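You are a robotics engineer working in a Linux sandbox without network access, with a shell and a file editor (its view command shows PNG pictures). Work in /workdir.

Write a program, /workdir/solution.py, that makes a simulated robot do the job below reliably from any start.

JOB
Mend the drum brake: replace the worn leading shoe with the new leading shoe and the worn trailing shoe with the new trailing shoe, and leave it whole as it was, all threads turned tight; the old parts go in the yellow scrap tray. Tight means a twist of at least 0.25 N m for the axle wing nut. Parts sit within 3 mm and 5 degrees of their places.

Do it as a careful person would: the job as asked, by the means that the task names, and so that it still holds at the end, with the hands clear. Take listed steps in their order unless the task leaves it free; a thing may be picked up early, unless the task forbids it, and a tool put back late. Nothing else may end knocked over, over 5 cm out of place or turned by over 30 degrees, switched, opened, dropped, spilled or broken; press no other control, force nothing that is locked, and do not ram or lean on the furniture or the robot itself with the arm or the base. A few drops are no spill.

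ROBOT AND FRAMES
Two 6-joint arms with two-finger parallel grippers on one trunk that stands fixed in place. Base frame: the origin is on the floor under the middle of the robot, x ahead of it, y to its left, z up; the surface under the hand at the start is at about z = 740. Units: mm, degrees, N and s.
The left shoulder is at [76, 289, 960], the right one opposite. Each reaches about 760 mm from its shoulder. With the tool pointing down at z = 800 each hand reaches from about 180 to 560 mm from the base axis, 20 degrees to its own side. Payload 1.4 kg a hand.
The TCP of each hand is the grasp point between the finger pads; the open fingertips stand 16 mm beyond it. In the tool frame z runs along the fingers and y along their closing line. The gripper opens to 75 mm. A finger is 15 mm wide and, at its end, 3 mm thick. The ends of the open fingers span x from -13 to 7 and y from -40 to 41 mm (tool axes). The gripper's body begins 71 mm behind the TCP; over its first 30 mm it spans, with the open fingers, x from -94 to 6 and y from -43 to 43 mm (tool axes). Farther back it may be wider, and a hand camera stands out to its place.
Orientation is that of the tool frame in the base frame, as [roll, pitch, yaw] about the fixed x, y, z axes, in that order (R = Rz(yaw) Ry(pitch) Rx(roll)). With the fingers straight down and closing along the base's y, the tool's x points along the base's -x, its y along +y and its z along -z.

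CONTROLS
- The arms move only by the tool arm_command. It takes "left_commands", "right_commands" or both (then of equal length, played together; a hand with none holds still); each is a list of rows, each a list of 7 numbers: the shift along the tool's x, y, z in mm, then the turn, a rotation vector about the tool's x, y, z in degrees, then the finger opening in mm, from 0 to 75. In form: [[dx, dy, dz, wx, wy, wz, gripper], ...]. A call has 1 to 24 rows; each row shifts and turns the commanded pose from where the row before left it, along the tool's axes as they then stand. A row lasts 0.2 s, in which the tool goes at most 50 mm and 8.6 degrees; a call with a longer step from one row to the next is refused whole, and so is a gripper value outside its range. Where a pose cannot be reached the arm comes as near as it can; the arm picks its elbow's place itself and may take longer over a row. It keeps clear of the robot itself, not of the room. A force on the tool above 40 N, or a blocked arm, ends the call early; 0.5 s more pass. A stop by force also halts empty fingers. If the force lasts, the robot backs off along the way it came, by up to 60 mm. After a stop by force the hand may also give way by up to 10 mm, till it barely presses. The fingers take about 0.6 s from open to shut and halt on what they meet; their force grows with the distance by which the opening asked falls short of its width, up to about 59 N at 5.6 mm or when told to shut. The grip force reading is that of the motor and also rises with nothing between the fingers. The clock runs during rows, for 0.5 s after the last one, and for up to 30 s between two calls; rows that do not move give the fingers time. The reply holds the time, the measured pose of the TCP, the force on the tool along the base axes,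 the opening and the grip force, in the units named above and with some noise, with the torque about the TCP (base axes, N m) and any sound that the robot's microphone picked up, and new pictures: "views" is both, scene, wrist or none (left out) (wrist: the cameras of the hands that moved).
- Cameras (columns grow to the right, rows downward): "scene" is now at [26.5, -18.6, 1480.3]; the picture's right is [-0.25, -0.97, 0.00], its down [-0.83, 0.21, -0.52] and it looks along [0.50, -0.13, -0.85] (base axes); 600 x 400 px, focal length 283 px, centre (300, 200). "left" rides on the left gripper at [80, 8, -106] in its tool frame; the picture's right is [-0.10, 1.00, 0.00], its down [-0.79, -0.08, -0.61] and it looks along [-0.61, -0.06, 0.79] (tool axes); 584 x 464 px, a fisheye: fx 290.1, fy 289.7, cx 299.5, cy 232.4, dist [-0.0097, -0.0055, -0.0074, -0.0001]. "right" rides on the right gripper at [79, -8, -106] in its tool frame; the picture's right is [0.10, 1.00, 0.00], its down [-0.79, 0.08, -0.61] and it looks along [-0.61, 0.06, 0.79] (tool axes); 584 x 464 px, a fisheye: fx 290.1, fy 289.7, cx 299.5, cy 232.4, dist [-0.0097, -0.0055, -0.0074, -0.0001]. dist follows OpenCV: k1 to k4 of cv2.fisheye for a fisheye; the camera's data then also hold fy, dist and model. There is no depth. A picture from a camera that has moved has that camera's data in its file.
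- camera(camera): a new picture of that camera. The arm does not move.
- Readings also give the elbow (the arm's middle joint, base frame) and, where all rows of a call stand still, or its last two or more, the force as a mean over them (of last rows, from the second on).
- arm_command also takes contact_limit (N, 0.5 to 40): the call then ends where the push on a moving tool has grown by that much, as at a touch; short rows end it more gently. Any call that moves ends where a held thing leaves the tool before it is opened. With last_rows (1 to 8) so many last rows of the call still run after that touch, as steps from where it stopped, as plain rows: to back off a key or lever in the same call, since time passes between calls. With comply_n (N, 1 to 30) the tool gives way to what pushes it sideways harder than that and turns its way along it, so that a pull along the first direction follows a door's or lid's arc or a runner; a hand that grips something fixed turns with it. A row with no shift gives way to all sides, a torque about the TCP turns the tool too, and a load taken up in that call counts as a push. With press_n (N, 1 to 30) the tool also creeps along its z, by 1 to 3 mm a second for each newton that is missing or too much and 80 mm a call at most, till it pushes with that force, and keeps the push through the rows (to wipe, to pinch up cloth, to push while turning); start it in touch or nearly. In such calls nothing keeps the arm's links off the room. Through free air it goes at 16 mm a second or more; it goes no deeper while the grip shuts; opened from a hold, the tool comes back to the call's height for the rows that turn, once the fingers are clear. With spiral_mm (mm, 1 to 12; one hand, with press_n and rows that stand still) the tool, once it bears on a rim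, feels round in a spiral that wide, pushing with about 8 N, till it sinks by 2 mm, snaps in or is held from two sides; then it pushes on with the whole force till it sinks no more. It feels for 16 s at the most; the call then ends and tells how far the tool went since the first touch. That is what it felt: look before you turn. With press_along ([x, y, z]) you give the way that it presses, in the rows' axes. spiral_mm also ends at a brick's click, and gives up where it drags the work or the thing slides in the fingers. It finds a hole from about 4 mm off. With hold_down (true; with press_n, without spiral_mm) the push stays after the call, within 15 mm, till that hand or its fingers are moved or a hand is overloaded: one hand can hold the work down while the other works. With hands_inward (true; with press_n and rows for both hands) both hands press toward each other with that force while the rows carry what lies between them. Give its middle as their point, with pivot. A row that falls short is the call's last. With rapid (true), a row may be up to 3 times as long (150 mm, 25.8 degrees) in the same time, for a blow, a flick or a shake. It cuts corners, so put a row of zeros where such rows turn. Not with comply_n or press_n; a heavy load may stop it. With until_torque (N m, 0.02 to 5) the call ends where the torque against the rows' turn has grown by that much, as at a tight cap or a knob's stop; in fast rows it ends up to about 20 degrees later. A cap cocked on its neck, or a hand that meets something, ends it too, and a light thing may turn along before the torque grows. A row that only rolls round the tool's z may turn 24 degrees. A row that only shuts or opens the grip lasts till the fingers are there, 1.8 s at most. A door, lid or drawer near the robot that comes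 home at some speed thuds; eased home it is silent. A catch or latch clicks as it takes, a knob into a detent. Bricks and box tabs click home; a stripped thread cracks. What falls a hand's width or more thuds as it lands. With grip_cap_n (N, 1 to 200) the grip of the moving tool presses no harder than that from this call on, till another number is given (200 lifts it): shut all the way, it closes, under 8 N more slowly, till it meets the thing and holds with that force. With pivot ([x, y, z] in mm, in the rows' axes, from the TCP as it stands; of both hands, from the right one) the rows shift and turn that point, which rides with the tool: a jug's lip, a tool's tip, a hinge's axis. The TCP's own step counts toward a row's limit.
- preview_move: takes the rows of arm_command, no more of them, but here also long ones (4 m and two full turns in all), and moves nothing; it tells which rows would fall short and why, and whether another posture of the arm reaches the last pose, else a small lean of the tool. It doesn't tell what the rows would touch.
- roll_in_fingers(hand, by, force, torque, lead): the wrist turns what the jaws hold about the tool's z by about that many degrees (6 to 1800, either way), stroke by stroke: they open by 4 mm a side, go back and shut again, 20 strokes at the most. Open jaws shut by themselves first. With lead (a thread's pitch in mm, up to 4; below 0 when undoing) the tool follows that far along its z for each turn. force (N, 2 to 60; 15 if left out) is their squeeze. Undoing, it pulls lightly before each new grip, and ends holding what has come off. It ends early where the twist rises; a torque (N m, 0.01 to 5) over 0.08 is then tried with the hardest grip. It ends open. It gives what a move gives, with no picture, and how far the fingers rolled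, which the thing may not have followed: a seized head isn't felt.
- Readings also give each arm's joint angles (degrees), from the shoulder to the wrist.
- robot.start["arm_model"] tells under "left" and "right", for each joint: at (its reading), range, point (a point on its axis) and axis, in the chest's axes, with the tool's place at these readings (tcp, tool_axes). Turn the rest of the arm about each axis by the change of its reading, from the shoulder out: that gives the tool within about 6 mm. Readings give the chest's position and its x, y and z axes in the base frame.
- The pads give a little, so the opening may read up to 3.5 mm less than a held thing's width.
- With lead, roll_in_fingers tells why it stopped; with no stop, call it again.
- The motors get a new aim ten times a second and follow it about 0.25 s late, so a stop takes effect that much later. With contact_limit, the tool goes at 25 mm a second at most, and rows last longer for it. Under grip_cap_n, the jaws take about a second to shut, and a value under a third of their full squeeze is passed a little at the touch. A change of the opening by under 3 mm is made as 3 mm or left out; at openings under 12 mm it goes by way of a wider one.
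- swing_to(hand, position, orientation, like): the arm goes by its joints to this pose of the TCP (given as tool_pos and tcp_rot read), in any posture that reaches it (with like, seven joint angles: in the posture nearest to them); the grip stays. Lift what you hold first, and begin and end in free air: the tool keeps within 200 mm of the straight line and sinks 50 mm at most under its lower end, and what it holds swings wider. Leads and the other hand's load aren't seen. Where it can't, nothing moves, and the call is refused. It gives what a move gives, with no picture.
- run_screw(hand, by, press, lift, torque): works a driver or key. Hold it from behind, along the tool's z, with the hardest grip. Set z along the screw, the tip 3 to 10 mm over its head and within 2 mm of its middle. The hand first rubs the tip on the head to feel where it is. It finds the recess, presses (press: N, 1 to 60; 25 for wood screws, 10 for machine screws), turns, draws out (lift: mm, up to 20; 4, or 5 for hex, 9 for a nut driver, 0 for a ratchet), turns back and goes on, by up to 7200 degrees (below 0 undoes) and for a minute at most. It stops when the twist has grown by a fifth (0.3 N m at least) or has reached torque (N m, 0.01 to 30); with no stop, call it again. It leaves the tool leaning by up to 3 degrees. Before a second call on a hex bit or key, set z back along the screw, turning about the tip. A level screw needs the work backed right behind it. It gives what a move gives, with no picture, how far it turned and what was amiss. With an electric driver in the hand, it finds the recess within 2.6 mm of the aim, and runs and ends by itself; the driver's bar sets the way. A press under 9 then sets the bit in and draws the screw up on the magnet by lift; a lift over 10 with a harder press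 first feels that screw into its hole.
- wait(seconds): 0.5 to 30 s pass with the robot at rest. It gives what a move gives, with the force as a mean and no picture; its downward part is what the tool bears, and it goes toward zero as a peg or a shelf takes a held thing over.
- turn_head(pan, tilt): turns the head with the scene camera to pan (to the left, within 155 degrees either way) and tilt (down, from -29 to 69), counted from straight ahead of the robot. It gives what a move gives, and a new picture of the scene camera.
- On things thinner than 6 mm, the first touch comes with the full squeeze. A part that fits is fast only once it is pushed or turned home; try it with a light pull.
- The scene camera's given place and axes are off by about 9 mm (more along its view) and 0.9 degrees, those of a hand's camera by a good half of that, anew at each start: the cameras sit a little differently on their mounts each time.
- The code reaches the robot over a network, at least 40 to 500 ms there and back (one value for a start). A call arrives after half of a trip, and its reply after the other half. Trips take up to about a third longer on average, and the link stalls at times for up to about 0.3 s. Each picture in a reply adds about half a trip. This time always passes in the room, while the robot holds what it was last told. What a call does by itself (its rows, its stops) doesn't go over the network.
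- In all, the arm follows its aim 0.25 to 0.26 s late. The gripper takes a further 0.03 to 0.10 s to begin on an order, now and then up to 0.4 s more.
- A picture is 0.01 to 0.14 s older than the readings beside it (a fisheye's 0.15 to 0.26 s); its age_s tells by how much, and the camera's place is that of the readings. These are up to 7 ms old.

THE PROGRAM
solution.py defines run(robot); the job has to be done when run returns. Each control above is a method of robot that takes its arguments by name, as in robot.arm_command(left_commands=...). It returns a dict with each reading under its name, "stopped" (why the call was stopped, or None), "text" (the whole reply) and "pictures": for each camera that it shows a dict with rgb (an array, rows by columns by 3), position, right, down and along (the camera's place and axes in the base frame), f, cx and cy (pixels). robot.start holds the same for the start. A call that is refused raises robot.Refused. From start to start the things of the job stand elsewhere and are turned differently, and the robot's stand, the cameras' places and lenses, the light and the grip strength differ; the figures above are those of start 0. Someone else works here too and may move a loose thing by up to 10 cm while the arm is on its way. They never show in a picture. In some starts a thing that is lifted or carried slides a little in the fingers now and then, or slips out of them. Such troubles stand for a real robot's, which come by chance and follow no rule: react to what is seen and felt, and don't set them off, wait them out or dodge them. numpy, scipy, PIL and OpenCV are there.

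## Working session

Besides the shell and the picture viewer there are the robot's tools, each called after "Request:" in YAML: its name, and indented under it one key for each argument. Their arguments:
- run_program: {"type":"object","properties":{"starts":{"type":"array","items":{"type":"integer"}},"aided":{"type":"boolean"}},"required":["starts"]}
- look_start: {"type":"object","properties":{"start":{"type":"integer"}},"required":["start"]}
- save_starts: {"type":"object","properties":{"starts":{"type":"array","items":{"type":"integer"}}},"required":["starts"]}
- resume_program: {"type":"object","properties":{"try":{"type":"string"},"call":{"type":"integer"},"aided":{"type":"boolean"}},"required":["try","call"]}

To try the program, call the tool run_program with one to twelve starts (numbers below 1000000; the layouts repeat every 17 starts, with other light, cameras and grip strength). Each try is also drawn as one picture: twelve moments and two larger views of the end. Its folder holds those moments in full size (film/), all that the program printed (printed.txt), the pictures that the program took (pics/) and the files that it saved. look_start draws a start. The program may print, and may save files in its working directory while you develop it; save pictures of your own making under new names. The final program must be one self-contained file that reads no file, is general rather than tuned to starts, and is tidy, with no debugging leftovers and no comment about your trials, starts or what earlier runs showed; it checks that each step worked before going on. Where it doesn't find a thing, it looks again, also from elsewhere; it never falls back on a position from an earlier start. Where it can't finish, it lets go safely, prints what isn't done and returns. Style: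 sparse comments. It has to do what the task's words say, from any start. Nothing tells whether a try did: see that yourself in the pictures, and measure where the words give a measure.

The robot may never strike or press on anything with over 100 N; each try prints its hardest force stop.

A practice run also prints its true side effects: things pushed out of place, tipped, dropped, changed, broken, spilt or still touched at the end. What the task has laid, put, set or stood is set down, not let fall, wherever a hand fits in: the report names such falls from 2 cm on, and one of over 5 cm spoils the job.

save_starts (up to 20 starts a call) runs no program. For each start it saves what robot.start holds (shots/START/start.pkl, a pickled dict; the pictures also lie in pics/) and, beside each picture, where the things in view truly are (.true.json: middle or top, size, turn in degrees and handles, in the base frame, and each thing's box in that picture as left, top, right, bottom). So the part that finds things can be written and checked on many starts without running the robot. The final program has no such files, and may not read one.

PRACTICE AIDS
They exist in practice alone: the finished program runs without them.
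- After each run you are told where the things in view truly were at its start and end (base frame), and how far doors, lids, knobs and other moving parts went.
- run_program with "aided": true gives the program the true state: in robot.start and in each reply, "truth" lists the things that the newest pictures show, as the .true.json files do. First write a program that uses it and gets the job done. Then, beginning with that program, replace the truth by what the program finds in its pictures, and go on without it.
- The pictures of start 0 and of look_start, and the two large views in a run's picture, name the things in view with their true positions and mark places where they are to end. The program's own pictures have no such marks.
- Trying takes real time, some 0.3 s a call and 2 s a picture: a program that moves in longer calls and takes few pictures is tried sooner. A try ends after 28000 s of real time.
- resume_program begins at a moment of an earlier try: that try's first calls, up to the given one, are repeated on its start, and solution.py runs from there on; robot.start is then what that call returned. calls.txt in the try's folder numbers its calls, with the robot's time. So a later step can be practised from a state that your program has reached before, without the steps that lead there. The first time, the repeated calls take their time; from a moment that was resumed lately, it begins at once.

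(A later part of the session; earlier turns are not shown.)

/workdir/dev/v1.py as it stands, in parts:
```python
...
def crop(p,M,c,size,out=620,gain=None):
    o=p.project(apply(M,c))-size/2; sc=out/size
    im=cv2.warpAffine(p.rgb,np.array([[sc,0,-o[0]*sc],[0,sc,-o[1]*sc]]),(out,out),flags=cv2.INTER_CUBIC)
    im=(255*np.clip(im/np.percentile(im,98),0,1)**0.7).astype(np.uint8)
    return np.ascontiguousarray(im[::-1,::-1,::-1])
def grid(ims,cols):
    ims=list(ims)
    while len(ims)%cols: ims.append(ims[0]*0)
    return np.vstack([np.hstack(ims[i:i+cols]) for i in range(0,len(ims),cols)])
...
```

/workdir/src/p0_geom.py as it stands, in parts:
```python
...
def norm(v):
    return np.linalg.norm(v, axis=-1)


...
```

```bash
cd /workdir; cat src/p4_robot.py dev/debug.py
```

```text
# ---------------------------------------------------------------- what is known of arms and things

class Belief:
    """Kalman filter over the arms' errors and the places of the things on the table."""

    def __init__(self):
        self.x, self.P = np.zeros(0), np.zeros((0, 0))

    def add(self, sigma):
        index = len(self.x) + np.arange(len(sigma))
        self.x = np.r_[self.x, np.zeros(len(sigma))]
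        self.P = np.pad(self.P, (0, len(sigma)))
        self.loosen(index, sigma)
        return index

    def loosen(self, index, sigma):
        self.P[index, index] += np.square(sigma)

    def slope(self, predict, index):
        M, J = predict(), np.zeros((6, len(self.x)))
        for i in index:
            self.x[i] += 0.01
            J[:, i] = between(M, predict()) / 0.01
            self.x[i] -= 0.01
        return J

    def update(self, predict, J, fit):
        S = J @ self.P @ J.T
        gain = self.P @ J.T @ np.linalg.inv(S)
        for _ in range(4):
            self.x += gain @ between(predict(), fit.pose)
        self.P -= gain @ (S - np.linalg.inv(np.linalg.inv(S) + fit.info)) @ gain.T


class Thing:
    def __init__(self, belief, name, shape):
        self.belief, self.name, self.shape = belief, name, shape
        self.index = belief.add(np.zeros(6))
        self.origin = None

    def put(self, T, sigma):
        self.origin = T
        self.belief.x[self.index] = 0
        self.belief.P[self.index] = self.belief.P[:, self.index] = 0
        self.belief.loosen(self.index, sigma)

    @property
    def pose(self):
        return nudged(self.origin, self.belief.x[self.index])


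class Hand:
    def __init__(self, robot, side, belief):
        self.robot, self.side, self.belief = robot, side, belief
        self.sign = 1 if side == 'left' else -1
        self.base = np.array([60, 300 * self.sign, 0]) + robot.start['chest position']
        self.index = belief.add([0.8, 1.3, 1.5, 2.5, 2, 2.5, 3, 3, 3, 0.5, 0.5, 0.5])
        self.reading = None
        self.note(robot.start)
        self.grip, self.aim, self.trim = self.width, self.angles, np.zeros(6)
        self.load, self.held, self.in_hand = 0.0, None, None
        self.pictures = [Picture(robot.start['pictures'][side])]
        self.mount = inv(self.reading) @ self.pictures[0].place

    def note(self, reply):
        R = Rotation.from_euler('xyz', reply[self.side + '_tcp_rot'], degrees=True).as_matrix()
        T = pose(reply[self.side + '_tool_pos'], R)
        if self.reading is not None:
            way = between(self.reading, T)
            far = norm(way[:3]) + 2 * norm(way[3:])
            self.belief.loosen(self.index[6:], np.sqrt(0.1 + far / 100) * np.array([1, 1, 1, 0.2, 0.2, 0.2]))
        self.reading, self.reply = T, reply
        self.angles = arm_angles(self.base, T)[0]
        self.width = reply[self.side + '_gripper_width']
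        self.force = np.array(reply.get(self.side + '_mean force', reply[self.side + '_force']), float)
        return reply

    def true_pose(self, angles):
        e = self.belief.x[self.index]
        return shifted(arm_pose(self.base, angles + e[:6]), e[6:9]) @ pose(R=rot(*e[9:]))

    @property
    def pose(self):
        return self.true_pose(self.angles) @ inv(arm_pose(self.base, self.angles)) @ self.reading

    def reading_for(self, T):
        guess = T
        for _ in range(4):
            angles = arm_angles(self.base, guess)[0]
            guess = T @ inv(self.true_pose(angles)) @ arm_pose(self.base, angles)
        return guess

    def slack(self, T):
        return arm_slack(self.base, self.reading_for(T))

    def eased(self, T, margin=5):
        """T, leant toward the shoulder just enough to be within reach."""
        axis = np.r_[polar(1, bearing(T[:3, 3] - self.base) - 90), 0]
        for tilt in range(45):
            leant = turned(T, rot(*axis * tilt), T[:3, 3])
            if self.slack(leant) >= margin:
                return leant
        raise Trouble('a place is out of reach')

    def angles_for(self, T):
        return arm_angles(self.base, self.reading_for(T))[0]

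    def drive(self, aims, **options):
        """Command joint angles in turn; returns why the arm was stopped, if it was."""
        poses = [arm_pose(self.base, self.aim)]
        for q in aims:
            poses += stages(poses[-1], arm_pose(self.base, q), 45, 8.2)
        rows = [[*map(float, between(A, B)), float(self.grip)] for A, B in zip(poses, poses[1:])]
        self.aim = aims[-1]
        for i in range(0, len(rows), 24):
            if self.note(self.robot.arm_command(**{self.side + '_commands': rows[i:i + 24]}, **options))['stopped']:
                self.aim, self.trim = self.angles, np.zeros(6)
                break
        return self.reply['stopped']

    def follow(self, path, step=30.0, turn=7.5, push=(0, 0, 0), **options):
        """Go through true poses in straight legs, aiming ahead by what friction, load and push take."""
        poses = [self.pose]
        for goal in path:
            poses += stages(poses[-1], goal, step, turn)
        qs = np.array([self.angles] + [self.angles_for(T) for T in poses[1:]])
        aims = [q + self.trim + arm_yield(self.base, q, np.add(push, [0, 0, self.load]), np.zeros(3)) for q in qs[1:]]
        lead = np.clip(25 * np.diff(qs, axis=0), -0.7 * DRAG, 0.7 * DRAG)
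        quiver = aims[-1] + np.outer([1, -1, 0], [0.02, 0, 0, 0, 0, 0])
        return self.drive([*(aims + lead), *quiver], **options)

    def go(self, *path, within=None, **options):
        stopped = self.follow(path, **options)
        for _ in range(6):
            miss = between(self.pose, path[-1])
            if stopped or within is None or norm(miss * [1, 1, 0.5, 0.5, 0.5, 0.5]) < within:
                break
            self.trim = np.clip(self.trim + 0.35 * (self.angles_for(path[-1]) - self.angles), -2, 2)
            stopped = self.follow(path[-1:], **options)
        return stopped

    def set_grip(self, opening, force=None):
        self.grip = opening
        self.drive([self.aim], **({} if force is None else {'grip_cap_n': force}))
        return self.width

    def snap(self):
        self.note(self.robot.wait(seconds=0.5))
        return Picture(self.robot.camera(camera=self.side)['pictures'][self.side])

    def calibrate(self, pics):
        """Find how the camera sits on its mount from the outline of the open fingers."""
        shape, prior = finger_shape(self.width), inv(self.mount)
        shape.solids = []
        P, _, _, n = pics[0].edges(shape, prior)
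        axis = np.arange(-13, 13.1, 1.3)
        shifts = np.stack(np.meshgrid(axis, axis, axis), -1).reshape(-1, 1, 3)
        uv = pics[0].project(apply(prior, P + shifts))
        score = 0
        for pic in pics:
            light = cv2.GaussianBlur(pic.channels[..., 0], (0, 0), 1.2)
            score = score + np.clip(pic.sample(light, uv - n) - pic.sample(light, uv + n), -2, 8).sum(1)
        fit = Fit(pics, shape, prior @ pose(shifts[score.argmax(), 0]), prior, np.diag([16, 16, 16, 0.05, 0.05, 0.05]),
                  reaches=(3, 3, 2, 2))
        self.mount = inv(fit.pose)
        return fit.support

    def locate(self, thing, pic, others=(), radius=0, turns=(0,), need=0.4):
        """Fit a resting thing in a picture of this hand, and learn from it."""
        def predict():
            return inv(self.pose @ self.mount) @ thing.pose

        prior, J = predict(), self.belief.slope(predict, np.r_[self.index, thing.index])
        eye = inv(self.pose @ self.mount)
        others = [(finger_shape(self.width), inv(self.mount))] + [(shape, eye @ T) for shape, T in others]
        starts = [prior]
        if radius:
            depths = (0.94, 0.97, 1, 1.03, 1.06) if radius > 20 else (1,)
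            tries = [pose(prior[:3, 3] * d, prior[:3, :3] @ rot(z=a)) for a in turns for d in depths]
            starts += scan(pic, thing.shape, tries, radius, others)
        spread = J @ self.belief.P @ J.T
        fit = max((Fit([pic], thing.shape, M, prior, spread, others) for M in starts), key=lambda f: f.support)
        if fit.support > need:
            self.belief.update(predict, J, fit)
        return fit.support > need



    def inspect(self, pic, sigma=(2, 2, 2, 5, 5, 5), radius=0):
        """Fit the held thing in a picture of this hand."""
        prior, others = inv(self.mount) @ self.in_hand, [(finger_shape(self.width), inv(self.mount))]
        starts = [prior] + (scan(pic, self.held.shape, [prior], radius, others) if radius else [])
        fit = max((Fit([pic], self.held.shape, M, prior, np.diag(np.square(sigma)), others) for M in starts),
                  key=lambda f: f.support)
        if fit.support > 0.45:
            self.in_hand = self.mount @ fit.pose
        return fit.support


# ================================================================ development hooks
import pickle, time
np.set_printoptions(precision=1, suppress=True, linewidth=200)
_n = [0]
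_last = {}


def overlay(pic, shape, M, others=(), tag='', size=240, sc=3):
    P, kind, uv, n = pic.edges(shape, M, others)
    if not len(P):
        return
    lo, hi = uv.min(0), uv.max(0)
    size = max(120, (hi - lo).max() + 50)
    sc = 640 / size
    o = (lo + hi) / 2 - size / 2
    im = cv2.warpAffine(pic.rgb, np.array([[sc, 0, -o[0] * sc], [0, sc, -o[1] * sc]]), (640, 640), flags=cv2.INTER_CUBIC)
    im = np.clip(im * (200 / max(np.percentile(im, 97), 60)), 0, 255).astype(np.uint8)
    off, st = pic.match(kind, uv, n, 2)
    for p, g in zip(uv, (st > 1.8) & (abs(off) < 0.9)):
        cv2.circle(im, tuple(np.round((p - o) * sc * 16).astype(int)), 15, (0, 255, 0) if g else (255, 0, 0), -1, cv2.LINE_AA, 4)
    im = np.ascontiguousarray(im[::-1, ::-1, ::-1])
    cv2.putText(im, tag, (4, 30), 0, 0.5, (0, 255, 255), 1)
    return im


_locate = Hand.locate
_update = Belief.update


def _upd(self, predict, J, fit):
    _last['fit'], _last['inn'] = fit, between(predict(), fit.pose)
    _update(self, predict, J, fit)


def _loc(self, thing, pic, others=(), **kw):
    _last.clear()
    ok = _locate(self, thing, pic, others, **kw)
    _n[0] += 1
    eye = inv(self.pose @ self.mount)
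    oth = [(finger_shape(self.width), inv(self.mount))] + [(s, eye @ T) for s, T in others]
    tag = '%d %s %s ' % (_n[0], self.side, thing.name) + ('sup %.2f n %d inn %s' % (_last['fit'].support, _last['fit'].count, _last['inn']) if _last else 'FAILED')
    print('  see', tag, 'at', thing.pose[:3, 3], round(yaw_of(thing.pose), 1), 'call', CALLS[0])
    im = overlay(pic, thing.shape, eye @ thing.pose, oth, tag)
    if im is not None:
        cv2.imwrite('ov%03d.jpg' % _n[0], im)
    return ok


_inspect = Hand.inspect


def _insp(self, pic, *a, **kw):
    before = self.in_hand
    r = _inspect(self, pic, *a, **kw)
    _n[0] += 1
    T = self.pose @ self.in_hand
    tag = '%d %s held %s sup %.2f d %s' % (_n[0], self.side, self.held.name, r, between(before, self.in_hand))
    print('  see', tag, 'at', T[:3, 3], rotvec(T[:3, :3]), 'call', CALLS[0])
    im = overlay(pic, self.held.shape, inv(self.mount) @ self.in_hand, [(finger_shape(self.width), inv(self.mount))], tag)
    if im is not None:
        cv2.imwrite('ov%03d.jpg' % _n[0], im)
    return r


Belief.update, Hand.locate, Hand.inspect = _upd, _loc, _insp
CALLS = [0]
LOG = []


class Spy:
    def __init__(self, robot):
        self._r = robot
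        self.truth = {t['name']: t for t in robot.start.get('truth', [])}

    def __getattr__(self, name):
        f = getattr(self._r, name)
        if name in ('start', 'Refused'):
            return f

        def call(**kw):
            rep = f(**kw)
            CALLS[0] += 1
            LOG.append((CALLS[0], name, kw, {k: v for k, v in rep.items() if k not in ('pictures',)}))
            pickle.dump(LOG[-1], open('log.pkl', 'ab'))
            self.truth.update({t['name']: t for t in rep.get('truth', [])})
            extra = {k: v for k, v in rep.items() if v is not None and not k.startswith(('left_', 'right_', 'chest', 'head')) and k not in ('text', 't', 'truth', 'pictures', 'taken', 'stops so far') and 'joints allow' not in k}
            if extra:
                print('  call', CALLS[0], name, extra)
            return rep
        return call


def show(h, tag=''):
    print(tag, h.side, 'call', CALLS[0], 'p', h.pose[:3, 3], 'a', h.angles, 'w', h.width, 'gf', h.reply[h.side + '_grip_force'], 'F', h.force, 'M', h.reply[h.side + '_moment'])


def dump(name, *hands, **things):
    b = hands[0].belief
    pickle.dump(dict(x=b.x, P=b.P, mounts=[h.mount for h in hands], grips=[h.grip for h in hands], aims=[h.aim for h in hands], trims=[h.trim for h in hands], **things), open(name, 'wb'))


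def whole():
    dr = Shape(drum_shape(), drum_holes())
    up = Shape()
    up.edges = [e + [0, 0, 37, 0, 0, 0, 0, 0] for e in dr.edges]
    up.cylinder((0, 0), 57, 37, 60); up.cylinder((0, 0), 64, 58, 60.8); up.cylinder((0, 0), 19, 65, 87, ANY); up.cylinder((0, 0), 27, 87.5, 93.4); up.cylinder((0, 0), 12, 93, 120)
    return Shape(base_shape(), up)


def resume(robot, path, start):
    S = pickle.load(open(path, 'rb'))
    st = pickle.load(open('/workdir/shots/%d/start.pkl' % start, 'rb'))
    robot.start = st
    B = Belief()
    L, R = Hand(robot, 'left', B), Hand(robot, 'right', B)
    rep = robot.wait(seconds=0.5)
    brake = Thing(B, 'brake', whole())
    brake.origin = S['brake']
    for h, m, g in zip((L, R), S['mounts'], S['grips']):
        h.note(rep); h.mount, h.grip = m, g; h.aim = h.angles
    B.x, B.P = S['x'], S['P']
    if 'aims' in S:
        for h, a, t in zip((L, R), S['aims'], S['trims']): h.aim, h.trim = a, t
    else:
        A = np.eye(len(B.x))
        for h in (L, R): A[h.index[2], h.index[1]] = A[h.index[3], h.index[2]] = -1
        B.x, B.P = A @ B.x, A @ B.P @ A.T
    CALLS[0] = int(path.split('/s')[-1][:-4]) + 1
    return B, L, R, brake


def tr(robot, *names):
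    for n in names:
        t = [v for k, v in robot.truth.items() if n in k][0]
        print('    truth', t['name'], t['centre'], 'yaw', t['yaw'], 'tilt', t['tilt'], t['foot_top_z'])
```

```bash
cd /workdir; cat dev/v1.py dev/m_nut.py dev/mont.py; for f in x10 x11 x12; do echo "#### $f"; cat dev/$f.py; done
```

```text
import sys,pickle
exec(open('/workdir/src/p0_geom.py').read()); exec(open('/workdir/src/p1_shape.py').read()); exec(open('/workdir/src/p2_models.py').read()); exec(open('/workdir/src/p3_vision.py').read())
def pic_of(v):
    c=v['cam']; return Picture(dict(rgb=v['rgb'],position=c[:3,3],right=c[:3,0],down=c[:3,1],along=c[:3,2],f=v['f'][0],fy=v['f'][1],cx=v['c'][0],cy=v['c'][1],dist=v['dist'][:-1][::-1]))
def crop(p,M,c,size,out=620,gain=None):
    o=p.project(apply(M,c))-size/2; sc=out/size
    im=cv2.warpAffine(p.rgb,np.array([[sc,0,-o[0]*sc],[0,sc,-o[1]*sc]]),(out,out),flags=cv2.INTER_CUBIC)
    im=(255*np.clip(im/np.percentile(im,98),0,1)**0.7).astype(np.uint8)
    return np.ascontiguousarray(im[::-1,::-1,::-1])
def grid(ims,cols):
    ims=list(ims)
    while len(ims)%cols: ims.append(ims[0]*0)
    return np.vstack([np.hstack(ims[i:i+cols]) for i in range(0,len(ims),cols)])
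def plane(p,M,z,xr,yr,res=0.12,tick=5,gam=.6):
    X,Y=np.meshgrid(np.arange(xr[1],xr[0],-res),np.arange(yr[1],yr[0],-res),indexing='ij')
    uv=p.project(apply(M,np.stack([X,Y,X*0+z],-1))).astype(np.float32)
    im=cv2.remap(p.rgb,uv[...,0],uv[...,1],cv2.INTER_CUBIC)
    im=np.ascontiguousarray((255*np.clip(im/np.percentile(im,97),0,1)**gam).astype(np.uint8)[...,::-1])
    for x in range(int(np.ceil(xr[0]/tick))*tick,int(xr[1])+1,tick):
        for y in range(int(np.ceil(yr[0]/tick))*tick,int(yr[1])+1,tick):
            q=(int((yr[1]-y)/res),int((xr[1]-x)/res))
            cv2.circle(im,q,1,(255,0,0) if x%10==0 and y%10==0 else (0,200,0),-1)
            if x%10==0 and y+tick>yr[1]: cv2.putText(im,str(x),(2,q[1]+4),0,.4,(0,255,255),1)
            if y%10==0 and x+tick>xr[1]: cv2.putText(im,str(y),(q[0]-8,12),0,.4,(0,255,255),1)
    return im
def logs(path):
    out=[]
    with open(path,'rb') as f:
        while True:
            try: out.append(pickle.load(f))
            except EOFError: return out
np.set_printoptions(precision=2,suppress=True,linewidth=200)
def raw(shape,eye):
    s=Shape(shape); s.solids=[]; 
    s.edges=[np.c_[e[:,:6],np.ones((len(e),2))] for e in s.edges]
    return s.seen_from(eye)[0]
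def bundle(views,make,prm,free,reaches=(5,4,3,2,2,2),pw=1.0,posew=(.3,.3,.3,3,3,3)):
    """views: list of [pic, M, others]; make(prm, i)"""
    prm=dict(prm)
    for reach in reaches:
        N=len(free)+6*len(views); H=np.zeros((N,N)); b=np.zeros(N); rs=[]; cache={}
        def mk(k,d,key):
            if (k,d,key) not in cache:
                p=dict(prm)
                if k: p[k]+=d
                cache[k,d,key]=make(p,key)
            return cache[k,d,key]
        for i,(pic,M,oth,key) in enumerate(views):
            sh=mk(None,0,key); eye=inv(M)[:3,3]
            P,kind,uv,n=pic.edges(sh,M,oth); A=raw(sh,eye)
            idx=np.array([np.argmin(((A-p)**2).sum(1)) for p in P])
            off,st=pic.match(kind,uv,n,reach); f=lambda P,M:((pic.project(apply(M,P))-uv)*n).sum(1)-off
            r=f(P,M); J=[]
            for k in free:
                for d in(.01,-.01):
                    A2=raw(mk(k,d,key),eye)
                    if len(A2)==len(A) and abs(A2-A).max()<.1: J.append((f(A2[idx],M)-r)/d); break
                else: J.append(r*0)
            J+=[(f(P,nudged(M,.01*e))-r)/.01 for e in np.eye(6)]; J=np.array(J).T
            w=np.clip((st-1)/5,0,1)/(1+(r/(.3*reach))**2)**2; ix=np.r_[np.arange(len(free)),len(free)+6*i+np.arange(6)]
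            H[np.ix_(ix,ix)]+=J.T@(J*w[:,None]); b[ix]+=J.T@(w*r); rs.append(np.mean((st>1.8)&(abs(r)<.9)))
        H+=np.diag([pw]*len(free)+list(posew)*len(views)); x=-1.3*np.linalg.solve(H,b)
        for j,k in enumerate(free): prm[k]+=x[j]
        for i,v in enumerate(views): v[1]=nudged(v[1],x[len(free)+6*i:][:6])
    print('support',np.array(rs)); sd=np.sqrt(np.diag(np.linalg.inv(H)))*.4
    print(', '.join('%s=%.2f'%(k,prm[k])+('(%.2f)'%sd[j] if sd[j]>.1 else '') for j,k in enumerate(free)))
    return prm
def over(pic,shape,M,others=(),size=None,out=620,c=None,tag=''):
    P,kind,uv,n=pic.edges(shape,M,others)
    lo,hi=uv.min(0),uv.max(0); mid=(lo+hi)/2 if c is None else pic.project(apply(M,c)); size=size or (hi-lo).max()+30
    o=mid-size/2; sc=out/size
    im=cv2.warpAffine(pic.rgb,np.array([[sc,0,-o[0]*sc],[0,sc,-o[1]*sc]]),(out,out),flags=cv2.INTER_CUBIC)
    im=(255*np.clip(im/np.percentile(im,98),0,1)**0.7).astype(np.uint8)
    off,st=pic.match(kind,uv,n,2)
    for p,g in zip(uv,(st>1.8)&(abs(off)<.9)): cv2.circle(im,tuple(np.round((p-o)*sc*16).astype(int)),18,(0,255,0) if g else (255,0,255),-1,cv2.LINE_AA,4)
    im=np.ascontiguousarray(im[::-1,::-1,::-1]); cv2.putText(im,tag,(4,20),0,.55,(0,255,255),1)
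    return im
exec(open('/workdir/dev/v1.py').read())
import json
def load(path):
    d=json.load(open(path.replace('.png','.json'))); d['rgb']=cv2.imread(path)[...,::-1].copy(); return Picture(d)
def whole():
    return Shape(base_shape(),Shape(drum_shape(),drum_holes()).moved([0,0,37]))
views=[]
for f,c,yaw in [('008_start8/pics/%03d_left.png'%k,(485,77),0) for k in(5,8,13)]+[('007_start5/pics/%03d_left.png'%k,(492,64),5) for k in(5,8,14)]+[('006_start1/pics/%03d_left.png'%k,(521,19),6) for k in(5,7,9)]:
    pic=load('/workdir/runs/'+f); M=inv(pic.place)@pose([*c,740],rot(z=yaw)); sh=whole()
    st=scan(pic,sh,[pose(M[:3,3]*d,M[:3,:3]@rot(z=a)) for d in(.94,.97,1,1.03,1.06) for a in(-4,0,4)],50)
    ft=max((Fit([pic],sh,S,S,np.diag([100,100,100,25,25,25])) for S in st),key=lambda f:f.support); print(f,ft.support,inv(ft.pose)[:3,3])
    views.append([pic,ft.pose@pose([0,0,97]),[],0])
if __name__=='__main__':
    ims=[]
    for i in(1,4,7,8):
        pic,M=views[i][:2]
        ims.append(plane(pic,M@pose([-2,0,0],np.array([[0,0,-1],[0,1,0],[1,0,0.]])),0,(-5,30),(-30,30),res=.075,tick=5))
    cv2.imwrite('/tmp/a.png',grid(ims,2))
import sys, cv2, numpy as np
# mont.py out cols scale rot files...
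out, cols, sc, rot = sys.argv[1], int(sys.argv[2]), float(sys.argv[3]), int(sys.argv[4])
ims=[]
for f in sys.argv[5:]:
    crop=None
    if '@' in f: f,crop=f.split('@'); crop=[int(x) for x in crop.split(',')]
    im=cv2.imread(f)
    if crop: im=im[crop[1]:crop[3],crop[0]:crop[2]]
    if rot: im=im[::-1,::-1]
    im=cv2.resize(im,None,fx=sc,fy=sc,interpolation=cv2.INTER_CUBIC if sc>1 else cv2.INTER_AREA)
    cv2.putText(im,'/'.join(f.split('/')[-3::2])[-28:],(4,14),0,0.45,(0,255,255),1)
    ims.append(im)
H=max(i.shape[0] for i in ims);W=max(i.shape[1] for i in ims)
ims=[cv2.copyMakeBorder(i,0,H-i.shape[0],0,W-i.shape[1],0) for i in ims]
while len(ims)%cols: ims.append(ims[0]*0)
cv2.imwrite(out,np.vstack([np.hstack(ims[i:i+cols]) for i in range(0,len(ims),cols)]))
#### x10


def run(robot):
    robot = Spy(robot)
    B, L, R, brake = resume(robot, '/workdir/runs/011_start8/s388.pkl', 8)
    shoes = Shape(*[shoe_shape(s, False).moved([0, 0, SHOE_Z]) for s in (1, -1)])
    brake.shape = Shape(plate_shape(), shoes, spring_shape().moved([0, 0, WIRE]))
    def G(z, x=0, lean=20):
        return brake.pose @ tool([x, 0, z], 0, lean) @ pose([-6.1, 0, -16])
    def rel(tag):
        print(tag, 'tip', apply(inv(brake.pose) @ L.pose, [6.1, 0, 16]), 'w', L.width, 'F', L.force, 'call', CALLS[0])
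    L.grip = 60
    L.go(L.eased(G(135))); L.locate(brake, L.snap(), radius=10)
    L.go(G(70), within=1, step=10); L.locate(brake, L.snap()); rel('70')
    L.go(G(54), within=0.8, step=4); L.locate(brake, L.snap()); rel('54')
    L.set_grip(54)
    L.go(G(46), step=1.5); rel('46'); L.locate(brake, L.snap()); rel('46')
    L.follow([L.pose], push=(0, 0, -2)); rel('push')
    L.set_grip(0, 30); rel('grip'); L.locate(brake, L.snap()); rel('grip'); tr(robot, 'spring')
    spring = Thing(B, 'spring', spring_shape())
    L.held, L.in_hand = spring, inv(L.pose) @ brake.pose @ pose([0, 0, WIRE])
    dump('s%d.pkl' % CALLS[0], L, R, brake=brake.origin, in_hand=L.in_hand)
    for f in (0, 2, 4, 6, 9, 12, 16, 20):
        T = G(apply(inv(brake.pose) @ L.pose, [6.1, 0, 16])[2] + 1)
        stop = L.follow([T], push=(0, 0, f)); p = L.snap(); rel('pull %d' % f); tr(robot, 'spring', 'worn l', 'worn t')
        L.inspect(p)
        if stop or apply(inv(brake.pose) @ L.pose, [6.1, 0, 16])[2] > 58:
            break
    L.go(G(72), step=3); p = L.snap(); L.inspect(p); rel('up'); tr(robot, 'spring', 'worn l', 'worn t')
    dump('s%d.pkl' % CALLS[0], L, R, brake=brake.origin, in_hand=L.in_hand)
#### x11


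def run(robot):
    robot = Spy(robot)
    path = '/workdir/runs/017_start8/s426.pkl'
    B, L, R, brake = resume(robot, path, 8)
    shoes = [shoe_shape(s, False).moved([0, 0, SHOE_Z]) for s in (1, -1)]
    brake.shape = Shape(plate_shape(), *shoes)
    spring = Thing(B, 'spring', spring_shape())
    L.held, L.in_hand = spring, pickle.load(open(path, 'rb'))['in_hand']
    def look():
        p = L.snap()
        if L.held: L.inspect(p)
        L.locate(brake, p, others=[(L.held.shape, L.pose @ L.in_hand)] if L.held else [], radius=6)
    T = brake.pose @ pose([0, 0, WIRE]) @ inv(L.in_hand)
    L.go(raised(T, 95), step=15)
    spot = pose([325, 235, TABLE + 6.6], rot(z=-10) @ rot(y=12))
    T = spot @ inv(L.in_hand)
    L.go(raised(T, 130), raised(T, 15)); L.inspect(L.snap()); T = spot @ inv(L.in_hand)
    L.go(raised(T, -1), step=2); L.inspect(L.snap()); tr(robot, 'spring'); show(L)
    L.set_grip(56); L.go(raised(T, 25), step=4); L.snap(); tr(robot, 'spring')
    L.held = None
    L.go(raised(T, 140))
    dump('s%d.pkl' % CALLS[0], L, R, brake=brake.origin)
    seat = lambda: brake.pose @ pose([0, 0, SHOE_Z])
    grip = tool([*polar(47.9, 70), 3], -20, 20) @ pose([0, 0, -16]); grip = raised(grip, 6.1 * np.sin(np.radians(20)))
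    L.grip = 21
    L.go(L.eased(raised(seat() @ grip, 90))); look()
    L.go(raised(seat() @ grip, 16), within=1, step=10); look()
    L.go(raised(seat() @ grip, 10), within=1, step=4)
    L.go(raised(seat() @ grip, -1.5), step=1.5); look(); print('miss', between(seat() @ grip, L.pose))
    L.set_grip(0, 200); show(L, 'grip'); look(); print('miss', between(seat() @ grip, L.pose)); tr(robot, 'worn t')
    shoe = Thing(B, 'shoe', shoe_shape(1, False))
    L.held, L.in_hand = shoe, inv(L.pose) @ seat()
    brake.shape = Shape(plate_shape(), shoes[1])
    T = L.pose
    for z in (6, 14, 26, 40):
        if L.go(raised(T, z), step=1.5): return
        look(); show(L, z); print('rel', between(seat(), L.pose @ L.in_hand)); tr(robot, 'worn t', 'back plate')
    dump('s%d.pkl' % CALLS[0], L, R, brake=brake.origin, in_hand=L.in_hand)
#### x12


def run(robot):
    robot = Spy(robot)
    path = '/workdir/runs/019_start8/s467.pkl'
    B, L, R, brake = resume(robot, path, 8)
    shoes = [shoe_shape(s, False).moved([0, 0, SHOE_Z]) for s in (1, -1)]
    brake.shape = Shape(plate_shape(), shoes[1])
    shoe = Thing(B, 'shoe', shoe_shape(1, False))
    L.held, L.in_hand, L.load = shoe, pickle.load(open(path, 'rb'))['in_hand'], 0.8
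    def look():
        p = L.snap()
        if L.held: L.inspect(p)
        L.locate(brake, p, others=[(L.held.shape, L.pose @ L.in_hand)] if L.held else [], radius=6)
    E = pose([*EYE, 0])
    def off():
        return between(brake.pose @ pose([0, 0, SHOE_Z]) @ E, L.pose @ L.in_hand @ E)
    def rel(tag):
        print(tag, off(), 'w', L.width, 'F', L.force, 'call', CALLS[0])
    def G(d):
        return brake.pose @ pose(np.add(d, [0, 0, SHOE_Z])) @ E @ pose(R=rot(z=-2)) @ inv(E) @ inv(L.in_hand)
    for dx, dy in ((0, 0), (1.2, 0), (0, 1.2), (-1.5, 0), (0, -2), (-2.5, 0), (2, 2)):
        print('OFFSET', dx, dy)
        if L.go(G([dx, dy, 23]), within=1, step=2): return
        look(); L.go(G([dx, dy, 21]), within=0.7, step=3); rel('above')
        L.go(G([dx, dy, 13]), step=0.7); rel('down'); look(); rel('seen')
        if off()[2] > 15.5:
            a = np.arange(1, 22)
            L.follow([G([*(np.array([dx, dy]) + polar(0.2 * k, 52 * k)), 12]) for k in a] + [G([dx, dy, 12])]); look(); rel('searched')
        tr(robot, 'worn t')
    L.go(G([0, 0, 40]), step=3)
    dump('s%d.pkl' % CALLS[0], L, R, brake=brake.origin, in_hand=L.in_hand)
```

```bash
cd /workdir; for f in x3 x4 x5 x6 x7 x8; do echo "#### $f"; cat dev/$f.py; done; cat dev/m_in.py
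```

```text
#### x3


def run(robot):
    robot = Spy(robot)
    B, L, R, brake = resume(robot, '/workdir/runs/008_start8/s219.pkl', 8)
    L.set_grip(70)
    L.go(L.eased(raised(L.pose, 8)), L.eased(raised(L.pose, 16)), L.eased(raised(L.pose, 35)))
    c = brake.pose[:3, 3]; az = bearing(c - L.base)
    def tip(a, z):
        d = rot(z=az) @ [*(polar(1, a) * [22, 18.5]), 0]
        return tool(brake.pose[:3, 3] + d + [0, 0, z], az, 17) @ pose([0.7, 0, -16])
    L.go(tip(0, 150)); L.set_grip(0, 200); L.locate(brake, L.snap(), radius=10)
    n = robot.truth['axle wing nut']; print(n)
    z = n['foot_top_z'][0] - TABLE + 9
    a = n['yaw'] + 90 - az
    L.go(tip(a, z + 20)); L.go(tip(a, z), within=1.2, step=10); L.locate(brake, L.snap()); show(L)
    for k in range(9):
        L.go(*[tip(a + b, z + b / 240) for b in range(20, 361, 20)]); show(L)
        L.locate(brake, L.snap()); n = robot.truth['axle wing nut']; print('TURN', k, n, 'want', tip(a, z + 1.5)[:3, 3])
        z = n['foot_top_z'][0] - TABLE + 9
        dump('s%d.pkl' % CALLS[0], L, R, brake=brake.origin)
        if n['tilt'] > 20: break
#### x4


def run(robot):
    robot = Spy(robot)
    B, L, R, brake = resume(robot, '/workdir/runs/009_start8/s261.pkl', 8)
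    L.go(raised(L.pose, 35)); L.set_grip(70)
    c = brake.pose[:3, 3]; az = bearing(c - L.base)
    def G(yaw, z, lean=20):
        return tool([*brake.pose[:2, 3], TABLE + z], yaw, lean) @ pose([1, 0, -10])
    L.go(G(-85, 150)); L.locate(brake, L.snap(), radius=10); print(robot.truth['axle wing nut'])
    L.go(G(-85, 119), within=1, step=10); L.locate(brake, L.snap(), radius=10); L.go(G(-85, 119), within=1, step=10)
    L.set_grip(0, 30); show(L, 'nut'); L.snap(); print(robot.truth['axle wing nut'])
    L.go(L.eased(G(-85, 145)), step=5); show(L, 'lifted'); L.snap(); print(robot.truth['axle wing nut'])
    spot = np.array([330, 250, TABLE])
    L.go(tool(spot + [0, 0, 150], -40, 20), tool(spot + [0, 0, 35], -20, 20)); L.snap(); print(robot.truth['axle wing nut'])
    L.go(tool(spot + [0, 0, 20], -20, 20), step=3); show(L, 'down'); L.snap(); print(robot.truth['axle wing nut'])
    L.set_grip(60); L.go(raised(L.pose, 40)); L.snap(); print(robot.truth['axle wing nut'])
    L.go(raised(L.pose, 120)); L.set_grip(75)
    L.go(G(az, 140)); L.locate(brake, L.snap(), radius=10)
    L.go(G(az, 88), within=1, step=10); L.locate(brake, L.snap()); L.go(G(az, 88), within=1, step=10)
    show(L, 'before'); L.set_grip(0, 200); show(L, 'drum'); L.snap()
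    dump('s%d.pkl' % CALLS[0], L, R, brake=brake.origin)
    for z in (95, 110, 130, 150, 170, 185):
        L.go(L.eased(G(az, z)), step=5); show(L, z); L.snap(); print(robot.truth['brake drum'], robot.truth['brake back plate']['centre'])
    spot = np.array([290, 120, TABLE])
    L.go(tool(spot + [0, 0, 190], az, 20), tool(spot + [0, 0, 80], az, 20)); L.snap(); show(L, 'over'); print(robot.truth['brake drum'])
    L.go(tool(spot + [0, 0, 57], az, 20), step=3); show(L, 'down'); L.snap(); print(robot.truth['brake drum'])
    L.set_grip(75); L.go(raised(L.pose, 60)); L.snap(); print(robot.truth['brake drum'])
    L.go(raised(L.pose, 70))
    brake.shape = base_shape()
    L.go(G(az, 140)); L.locate(brake, L.snap(), radius=10)
    dump('s%d.pkl' % CALLS[0], L, R, brake=brake.origin)
    for t in robot.truth.values(): print(t)
#### x5


def run(robot):
    robot = Spy(robot)
    B, L, R, brake = resume(robot, '/workdir/runs/010_start8/s343.pkl', 8)
    brake.shape = base_shape()
    c = brake.pose[:3, 3]; az = bearing(c - L.base)
    views = []
    def V(yaw, lean, fwd, z):
        T = L.eased(tool([*(c[:2] + polar(fwd, yaw)), TABLE + z], yaw, lean))
        L.go(L.eased(pose([*L.pose[:2, 3], TABLE + 150], L.pose[:3, :3])), L.eased(pose([*T[:2, 3], TABLE + 150], T[:3, :3])), T, within=3)
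        p = L.snap()
        L.locate(brake, p, radius=10)
        views.append(dict(rgb=p.rgb, cam=L.pose @ L.mount, brake=brake.pose, f=p.f, c=p.centre, dist=p.dist, tag=(yaw, lean, fwd, z), width=L.width))
        pickle.dump(views, open('views.pkl', 'wb'))
    for a in [(0, 20, 75, 130), (0, 15, 45, 135), (-30, 25, -20, 75), (0, 25, -25, 72), (40, 25, -25, 72), (60, 22, 25, 130), (-70, 25, -25, 72), (-90, 25, 20, 130), (-90, 40, -30, 72), (-30, 45, -45, 72)]:
        V(*a)
    L.go(raised(L.pose, 80))
    dump('s%d.pkl' % CALLS[0], L, R, brake=brake.origin)
#### x6


def run(robot):
    robot = Spy(robot)
    B = Belief()
    L, R = Hand(robot, 'left', B), Hand(robot, 'right', B)
    pickle.dump({k: v for k, v in robot.start.items() if k != 'pictures'}, open('start.pkl', 'wb'))
    rng = np.random.default_rng(1)
    for H, s in ((L, 1), (R, -1)):
        H.go(tool([330, s * 330, 1000], 0), settle=3)
    for H, s in ((L, 1), (R, -1)):
        for k in range(5):
            c = np.array([rng.uniform(400, 520), s * rng.uniform(20, 250), rng.uniform(915, 940)])
            T = H.eased(tool(c, bearing(c - H.base) + rng.uniform(-45, 45), rng.uniform(20, 30)), 20)
            H.go(T, settle=3)
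            for j in range(8):
                d = rng.normal(size=3) * rng.choice([1, 3, 8]) * (rng.random(3) < .6)
                H.send([[*(H.reading[:3, :3].T @ d), *(rng.normal(size=3) * rng.choice([0, 1])), 75]] + [[0] * 6 + [75]] * 3)
        H.set_grip(0)
        H.go(tool([330, s * 200, 900], -s * 20, 15), tool([330, s * 200, 780], -s * 20, 15), settle=3)
        for j in range(8):
            H.send([[*(H.reading[:3, :3].T @ [0, 0, -4]), 0, 0, 0, 0]] * 2 + [[0] * 7] * 3); show(H)
        H.send([[*(H.reading[:3, :3].T @ [0, 0, 16]), 0, 0, 0, 0]] * 6 + [[0] * 7] * 3); show(H)
        H.go(tool([330, s * 330, 1000], 0), settle=3)
#### x7


def run(robot):
    robot = Spy(robot)
    for k in range(8):
        r = robot.wait(seconds=0.5)
        print(r['t'], r['left_tool_pos'], r['left_tcp_rot'], r['left_mean force'], r['left_moment'], r['left_joint angles'])
    robot.turn_head(pan=15, tilt=55)
    robot.camera(camera='left')
    robot.camera(camera='right')
#### x8


def run(robot):
    robot = Spy(robot)
    B = Belief()
    L, R = Hand(robot, 'left', B), Hand(robot, 'right', B)
    pickle.dump({k: v for k, v in robot.start.items() if k != 'pictures'}, open('start.pkl', 'wb'))
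    np.set_printoptions(precision=2)
    for H, s in ((L, 1), (R, -1)):
        H.go(tool([330, s * 330, 1000], 0))
    for H, s in ((L, 1), (R, -1)):
        for lead, gain in ((0.9, 0.6), (1.1, 0.4), (0.7, 0.6)):
            LEAD[:] = lead, gain
            rng = np.random.default_rng(1)
            print(H.side, lead, gain)
            for k in range(2):
                c = np.array([rng.uniform(450, 520), s * rng.uniform(20, 150), rng.uniform(900, 920)])
                T = H.eased(tool(c, bearing(c - H.base) + rng.uniform(-45, 45), rng.uniform(20, 30)), 20)
                for d in (np.zeros(3), rng.normal(size=3) * 2, [0, 0, -10]):
                    T = shifted(T, d); out = []
                    for j in range(4):
                        if j: H.trim = np.clip(H.trim + gain * (H.angles_for(T) - H.angles), -2, 2)
                        H.follow([T]); out.append(norm(H.pose[:3, 3] - T[:3, 3]))
                    H.note(robot.wait(seconds=2)); out.append(norm(H.pose[:3, 3] - T[:3, 3]))
                    print(np.array(out), H.pose[:3, 3] - T[:3, 3], H.trim)
        H.go(tool([330, s * 330, 1000], 0))
exec(open('/workdir/dev/v1.py').read())
P0=dict(rw=24.5,ri=44,ro=48.5,rl=52,rn=52.5,h=9,tw=2,a0=20,a1=164,b0=35,b1=147,ex=36,ey=9.6,re=8.5,rb=4.2,he=8.5,x0=-43,x1=-29,y0=4,y1=12,hp=8.5,hx=-15,hy=30.5,rh=2.3,hl=9,
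  wr=1.6,wz=49.5,s0=21,s1x=19.5,s1y=8,s2x=14.5,s2y=14.8,s3x=7,s3y=19.3,s4x=0,s4y=20.8,s5x=-8,s5y=23.5,lx=-15,ly=30.5,zs=45,rp=60.1,zp0=30.8,zp1=35,ra=5,rc=7.5,zc=48,cy=3.8,cz=53)
def shoe(p,new):
    g=type('o',(),p); s=Shape(); rl=g.rn if new else g.rl
    s.arc((0,0),g.ri,g.h,ANY,span=(g.a0+2,g.a1-3))
    s.arc((0,0),g.ri,g.tw,SKIP,ANY,span=(g.a0+12,g.a1-6))
    s.arc((0,0),g.rw,g.tw,ANY,span=(35,152)); s.arc((0,0),g.rw,-g.tw,SKIP,ANY,span=(35,152))
    s.arc((0,0),g.ro,g.h,BLUE if new else ANY,span=(g.b0,g.b1))
    for sp in((g.a0+1,g.b0-1),(g.b1+1,g.a1-1)):
        s.arc((0,0),g.ro,g.h,ANY,span=sp); s.arc((0,0),g.ro,-g.h,ANY,SKIP,span=sp)
    s.arc((0,0),rl,g.hl,ANY,span=(g.b0+1,g.b1-1)); s.arc((0,0),rl,-g.hl,ANY,SKIP,span=(g.b0+1,g.b1-1))
    for r,a in((rl,g.b0),(rl,g.b1),(g.ro,g.a0),(g.ro,g.a1),(g.ro,g.b0),(g.ro,g.b1)): s.line([*polar(r,a),-g.h],[*polar(r,a),g.h],ANY)
    e=np.array([g.ex,g.ey]); s.arc(e,g.re,g.he,ANY,step=2); s.arc(e,g.rb,g.he,ANY,step=1.5); s.cylinder(e,g.re,-g.he,g.he,ANY)
    pad=rectangle(g.x0,g.x1,g.y0,g.y1); s.outline(pad,g.hp,ANY,step=2); s.prism(pad,-g.hp,g.hp)
    for c in pad[:2]: s.line([*c,-g.hp],[*c,g.hp],ANY)
    s.arc((g.hx,g.hy),g.rh,g.tw,DARK,step=1.2)
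    s.band(g.ri,g.ro,(g.a0,g.a1),-g.h,g.h,10); s.band(g.ro-1,rl,(g.b0,g.b1),-g.h,g.h,8); s.band(g.rw,g.ri+1,(g.a0,g.a1),-g.tw,g.tw,6)
    return s
def spring(p):
    g=type('o',(),p); s=Shape()
    H=np.array([[g.s1x,g.s1y],[g.s2x,g.s2y],[g.s3x,g.s3y],[g.s4x,g.s4y],[g.s5x,g.s5y],[g.lx,g.ly]])
    C=np.vstack([H[::-1]*[1,-1],[[g.s0,0]],H]); s.tube(np.c_[C,np.full(len(C),g.wz)],g.wr,RED)
    for k in(1,-1): s.tube([[g.lx,k*g.ly,g.wz-3],[g.lx,k*g.ly,g.wz]],g.wr,RED,1)
    return s
def plate(p):
    g=type('o',(),p); s=base_shape(); s.edges=s.edges[:-1]; s.solids=s.solids[:-1]
    s.arc((0,0),g.rp,g.zp0,WARM,SKIP); s.arc((0,0),g.rp,g.zp1,ANY,LIGHT); s.cylinder((0,0),g.rp,g.zp0,g.zp1)
    s.cylinder((0,0),g.ra,g.zc+2,95,ANY); s.cylinder((0,0),g.ra,95,116); s.arc((0,0),g.rc,g.zc,ANY)
    return s
def inside(p,key):
    sh=shoe(p,False).moved(p['zs']); return Shape(plate(p),sh,sh.moved(side=-1),spring(p))
if __name__=='__main__':
    V=pickle.load(open('/workdir/runs/011_start8/views.pkl','rb')); mount=pickle.load(open('/workdir/runs/010_start8/s343.pkl','rb'))['mounts'][0]
    views=[[pic_of(v),inv(v['cam'])@v['brake'],[(finger_shape(75),inv(mount))],0] for v in V]
    p=bundle(views,inside,P0,[],(4,3,2))
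    free=[k for k in P0 if k not in('rn','zs','s1y','s2y','s3x','s4x','s5x','h','rh','hx','hy','cy','cz')]
    p=bundle(views,inside,p,free,(3,3,2,2,2,2,2),pw=3); p=bundle(views,inside,p,free+['zs'],(2,2,2),pw=3)
    pickle.dump((p,[v[1] for v in views]),open('/tmp/inside.pkl','wb'))
    cv2.imwrite('/tmp/a.png',grid([over(views[i][0],inside(p,0),views[i][1],views[i][2],290*125/norm(apply(views[i][1],[0,0,45])),900,[0,0,45]) for i in(3,5,6,7)],2))
```

```bash
cd /workdir; cat dev/x2.py; sed -i "s/+\[('006_start1\/pics\/%03d_left.png'%k,(521,19),6) for k in(5,7,9)\]//; s/for i in(1,4,7,8)/for i in(1,2,4,5)/" dev/m_nut.py; python3 dev/m_nut.py
```

```text
def whole():
    dr = Shape(drum_shape(), drum_holes())
    up = Shape()
    up.edges = [e + [0, 0, 37, 0, 0, 0, 0, 0] for e in dr.edges]
    up.cylinder((0, 0), 57, 37, 60); up.cylinder((0, 0), 64, 58, 60.8); up.cylinder((0, 0), 19, 65, 87, ANY); up.cylinder((0, 0), 27, 87.5, 93.4); up.cylinder((0, 0), 12, 93, 120)
    return Shape(base_shape(), up)


def run(robot):
    robot = Spy(robot)
    B = Belief()
    L, R = Hand(robot, 'left', B), Hand(robot, 'right', B)
    t = robot.truth['brake back plate']
    brake = Thing(B, 'brake', whole())
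    brake.put(pose([*t['centre'][:2], TABLE], rot(z=t['yaw'] + 90)), [2, 2, .5, .2, .2, 1])
    R.go(tool([330, -330, 1000], 0))
    c = brake.pose[:3, 3]; az = bearing(c - L.base)
    L.go(tool([*(c[:2] - polar(50, az)), 910], az, 15))
    p = L.snap()
    print('cal', L.calibrate(L.pictures + [p]), L.mount[:3, 3])
    L.locate(brake, p, radius=44, turns=(-5, 0, 5))
    lean = 20
    def G(yaw, z):
        T = tool([*brake.pose[:2, 3], TABLE + z], yaw, lean)
        return T @ pose([1, 0, -10])
    y0 = -112
    print('slack', [round(L.slack(G(y0 + a, 110))) for a in range(-20, 201, 20)], [round(L.slack(G(y0 + a, 145))) for a in range(-20, 201, 20)])
    L.go(G(y0 + 90, 145)); L.locate(brake, L.snap(), radius=10)
    dz = 0
    for k in range(12):
        L.set_grip(70)
        L.go(G(y0, 140 + dz)); L.locate(brake, L.snap(), radius=10)
        L.go(G(y0, 110 + dz), within=1, step=10)
        L.set_grip(0, 45); show(L, 'gripped')
        for a in range(45, 181, 45):
            L.go(*[G(y0 + b, 110 + dz) for b in (a - 30, a - 15, a)]); show(L, a)
        L.locate(brake, L.snap()); n = robot.truth['axle wing nut']; print('STROKE', k, n, robot.truth['brake back plate']['centre'], robot.truth['brake drum']['yaw'])
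        dump('s%d.pkl' % CALLS[0], L, R, brake=brake.origin)
        dz = n['centre'][2] - 849
        if dz > 17:
            break
        L.set_grip(70)
        L.go(G(y0 + 180, 138 + dz), *[G(y0 + b, 140 + dz) for b in range(160, 10, -20)])
008_start8/pics/005_left.png 0.8363636363636363 [-148.48   73.28  250.23]
008_start8/pics/008_left.png 0.8753541076487252 [-109.84   47.49  222.17]
008_start8/pics/013_left.png 0.8012820512820513 [ 43.63 107.21 217.59]
007_start5/pics/005_left.png 0.84375 [-129.05   99.27  252.19]
007_start5/pics/008_left.png 0.7716262975778547 [  9.09 115.2  212.  ]
007_start5/pics/014_left.png 0.7389830508474576 [  8.29 119.31 182.95]
```

View /tmp/a.png

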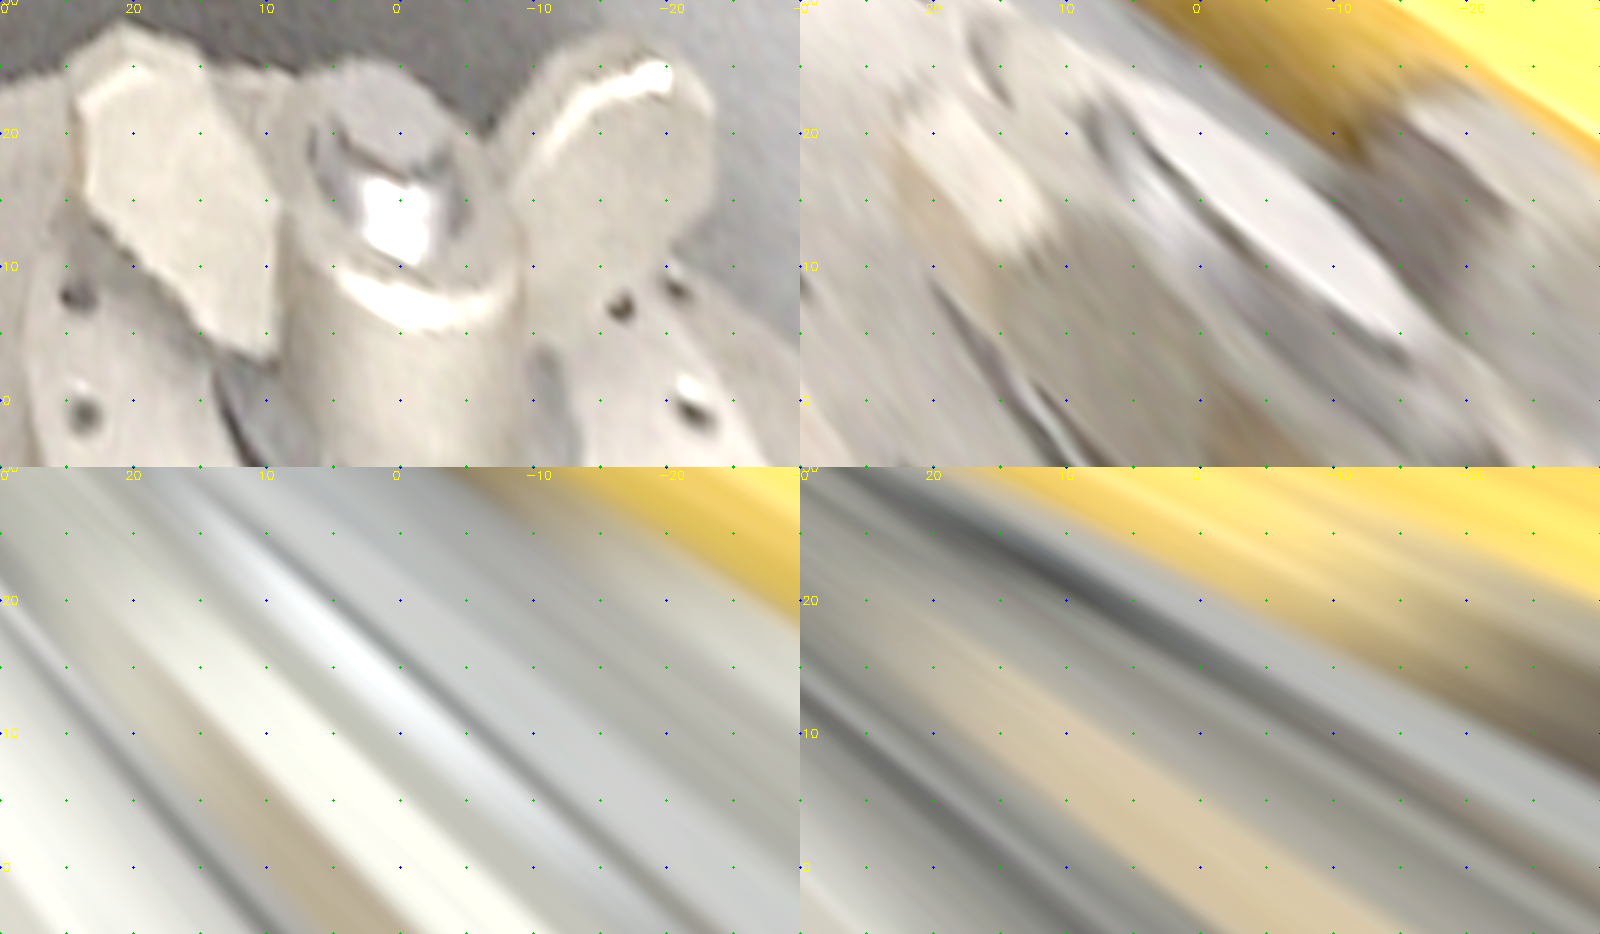

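```bash
cd /workdir; cat > dev/m_nut2.py <<'E'
__name__='x'
exec(open('/workdir/dev/m_nut.py').read())
ims=[crop(v[0],v[1],[0,0,10],290*70/norm(v[1][:3,3]),520) for v in views]
cv2.imwrite('/tmp/a.png',grid(ims,3))
E
python3 dev/m_nut2.py >/dev/null; ls runs/008_start8/pics | wc -l; ls runs/010_start8/pics runs/009_start8/pics | head -80
```

```text
58
runs/009_start8/pics:
255_left.json
255_left.png
262_left.json
262_left.png
271_left.json
271_left.png
274_left.json
274_left.png
278_left.json
278_left.png
281_left.json
281_left.png
284_left.json
284_left.png
287_left.json
287_left.png
291_left.json
291_left.png
294_left.json
294_left.png
297_left.json
297_left.png
300_left.json
300_left.png

runs/010_start8/pics:
302_left.json
302_left.png
308_left.json
308_left.png
313_left.json
313_left.png
322_left.json
322_left.png
325_left.json
325_left.png
328_left.json
328_left.png
334_left.json
334_left.png
338_left.json
338_left.png
343_left.json
343_left.png
348_left.json
348_left.png
354_left.json
354_left.png
358_left.json
358_left.png
361_left.json
361_left.png
364_left.json
364_left.png
367_left.json
367_left.png
370_left.json
370_left.png
373_left.json
373_left.png
376_left.json
376_left.png
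379_left.json
379_left.png
384_left.json
384_left.png
388_left.json
388_left.png
```

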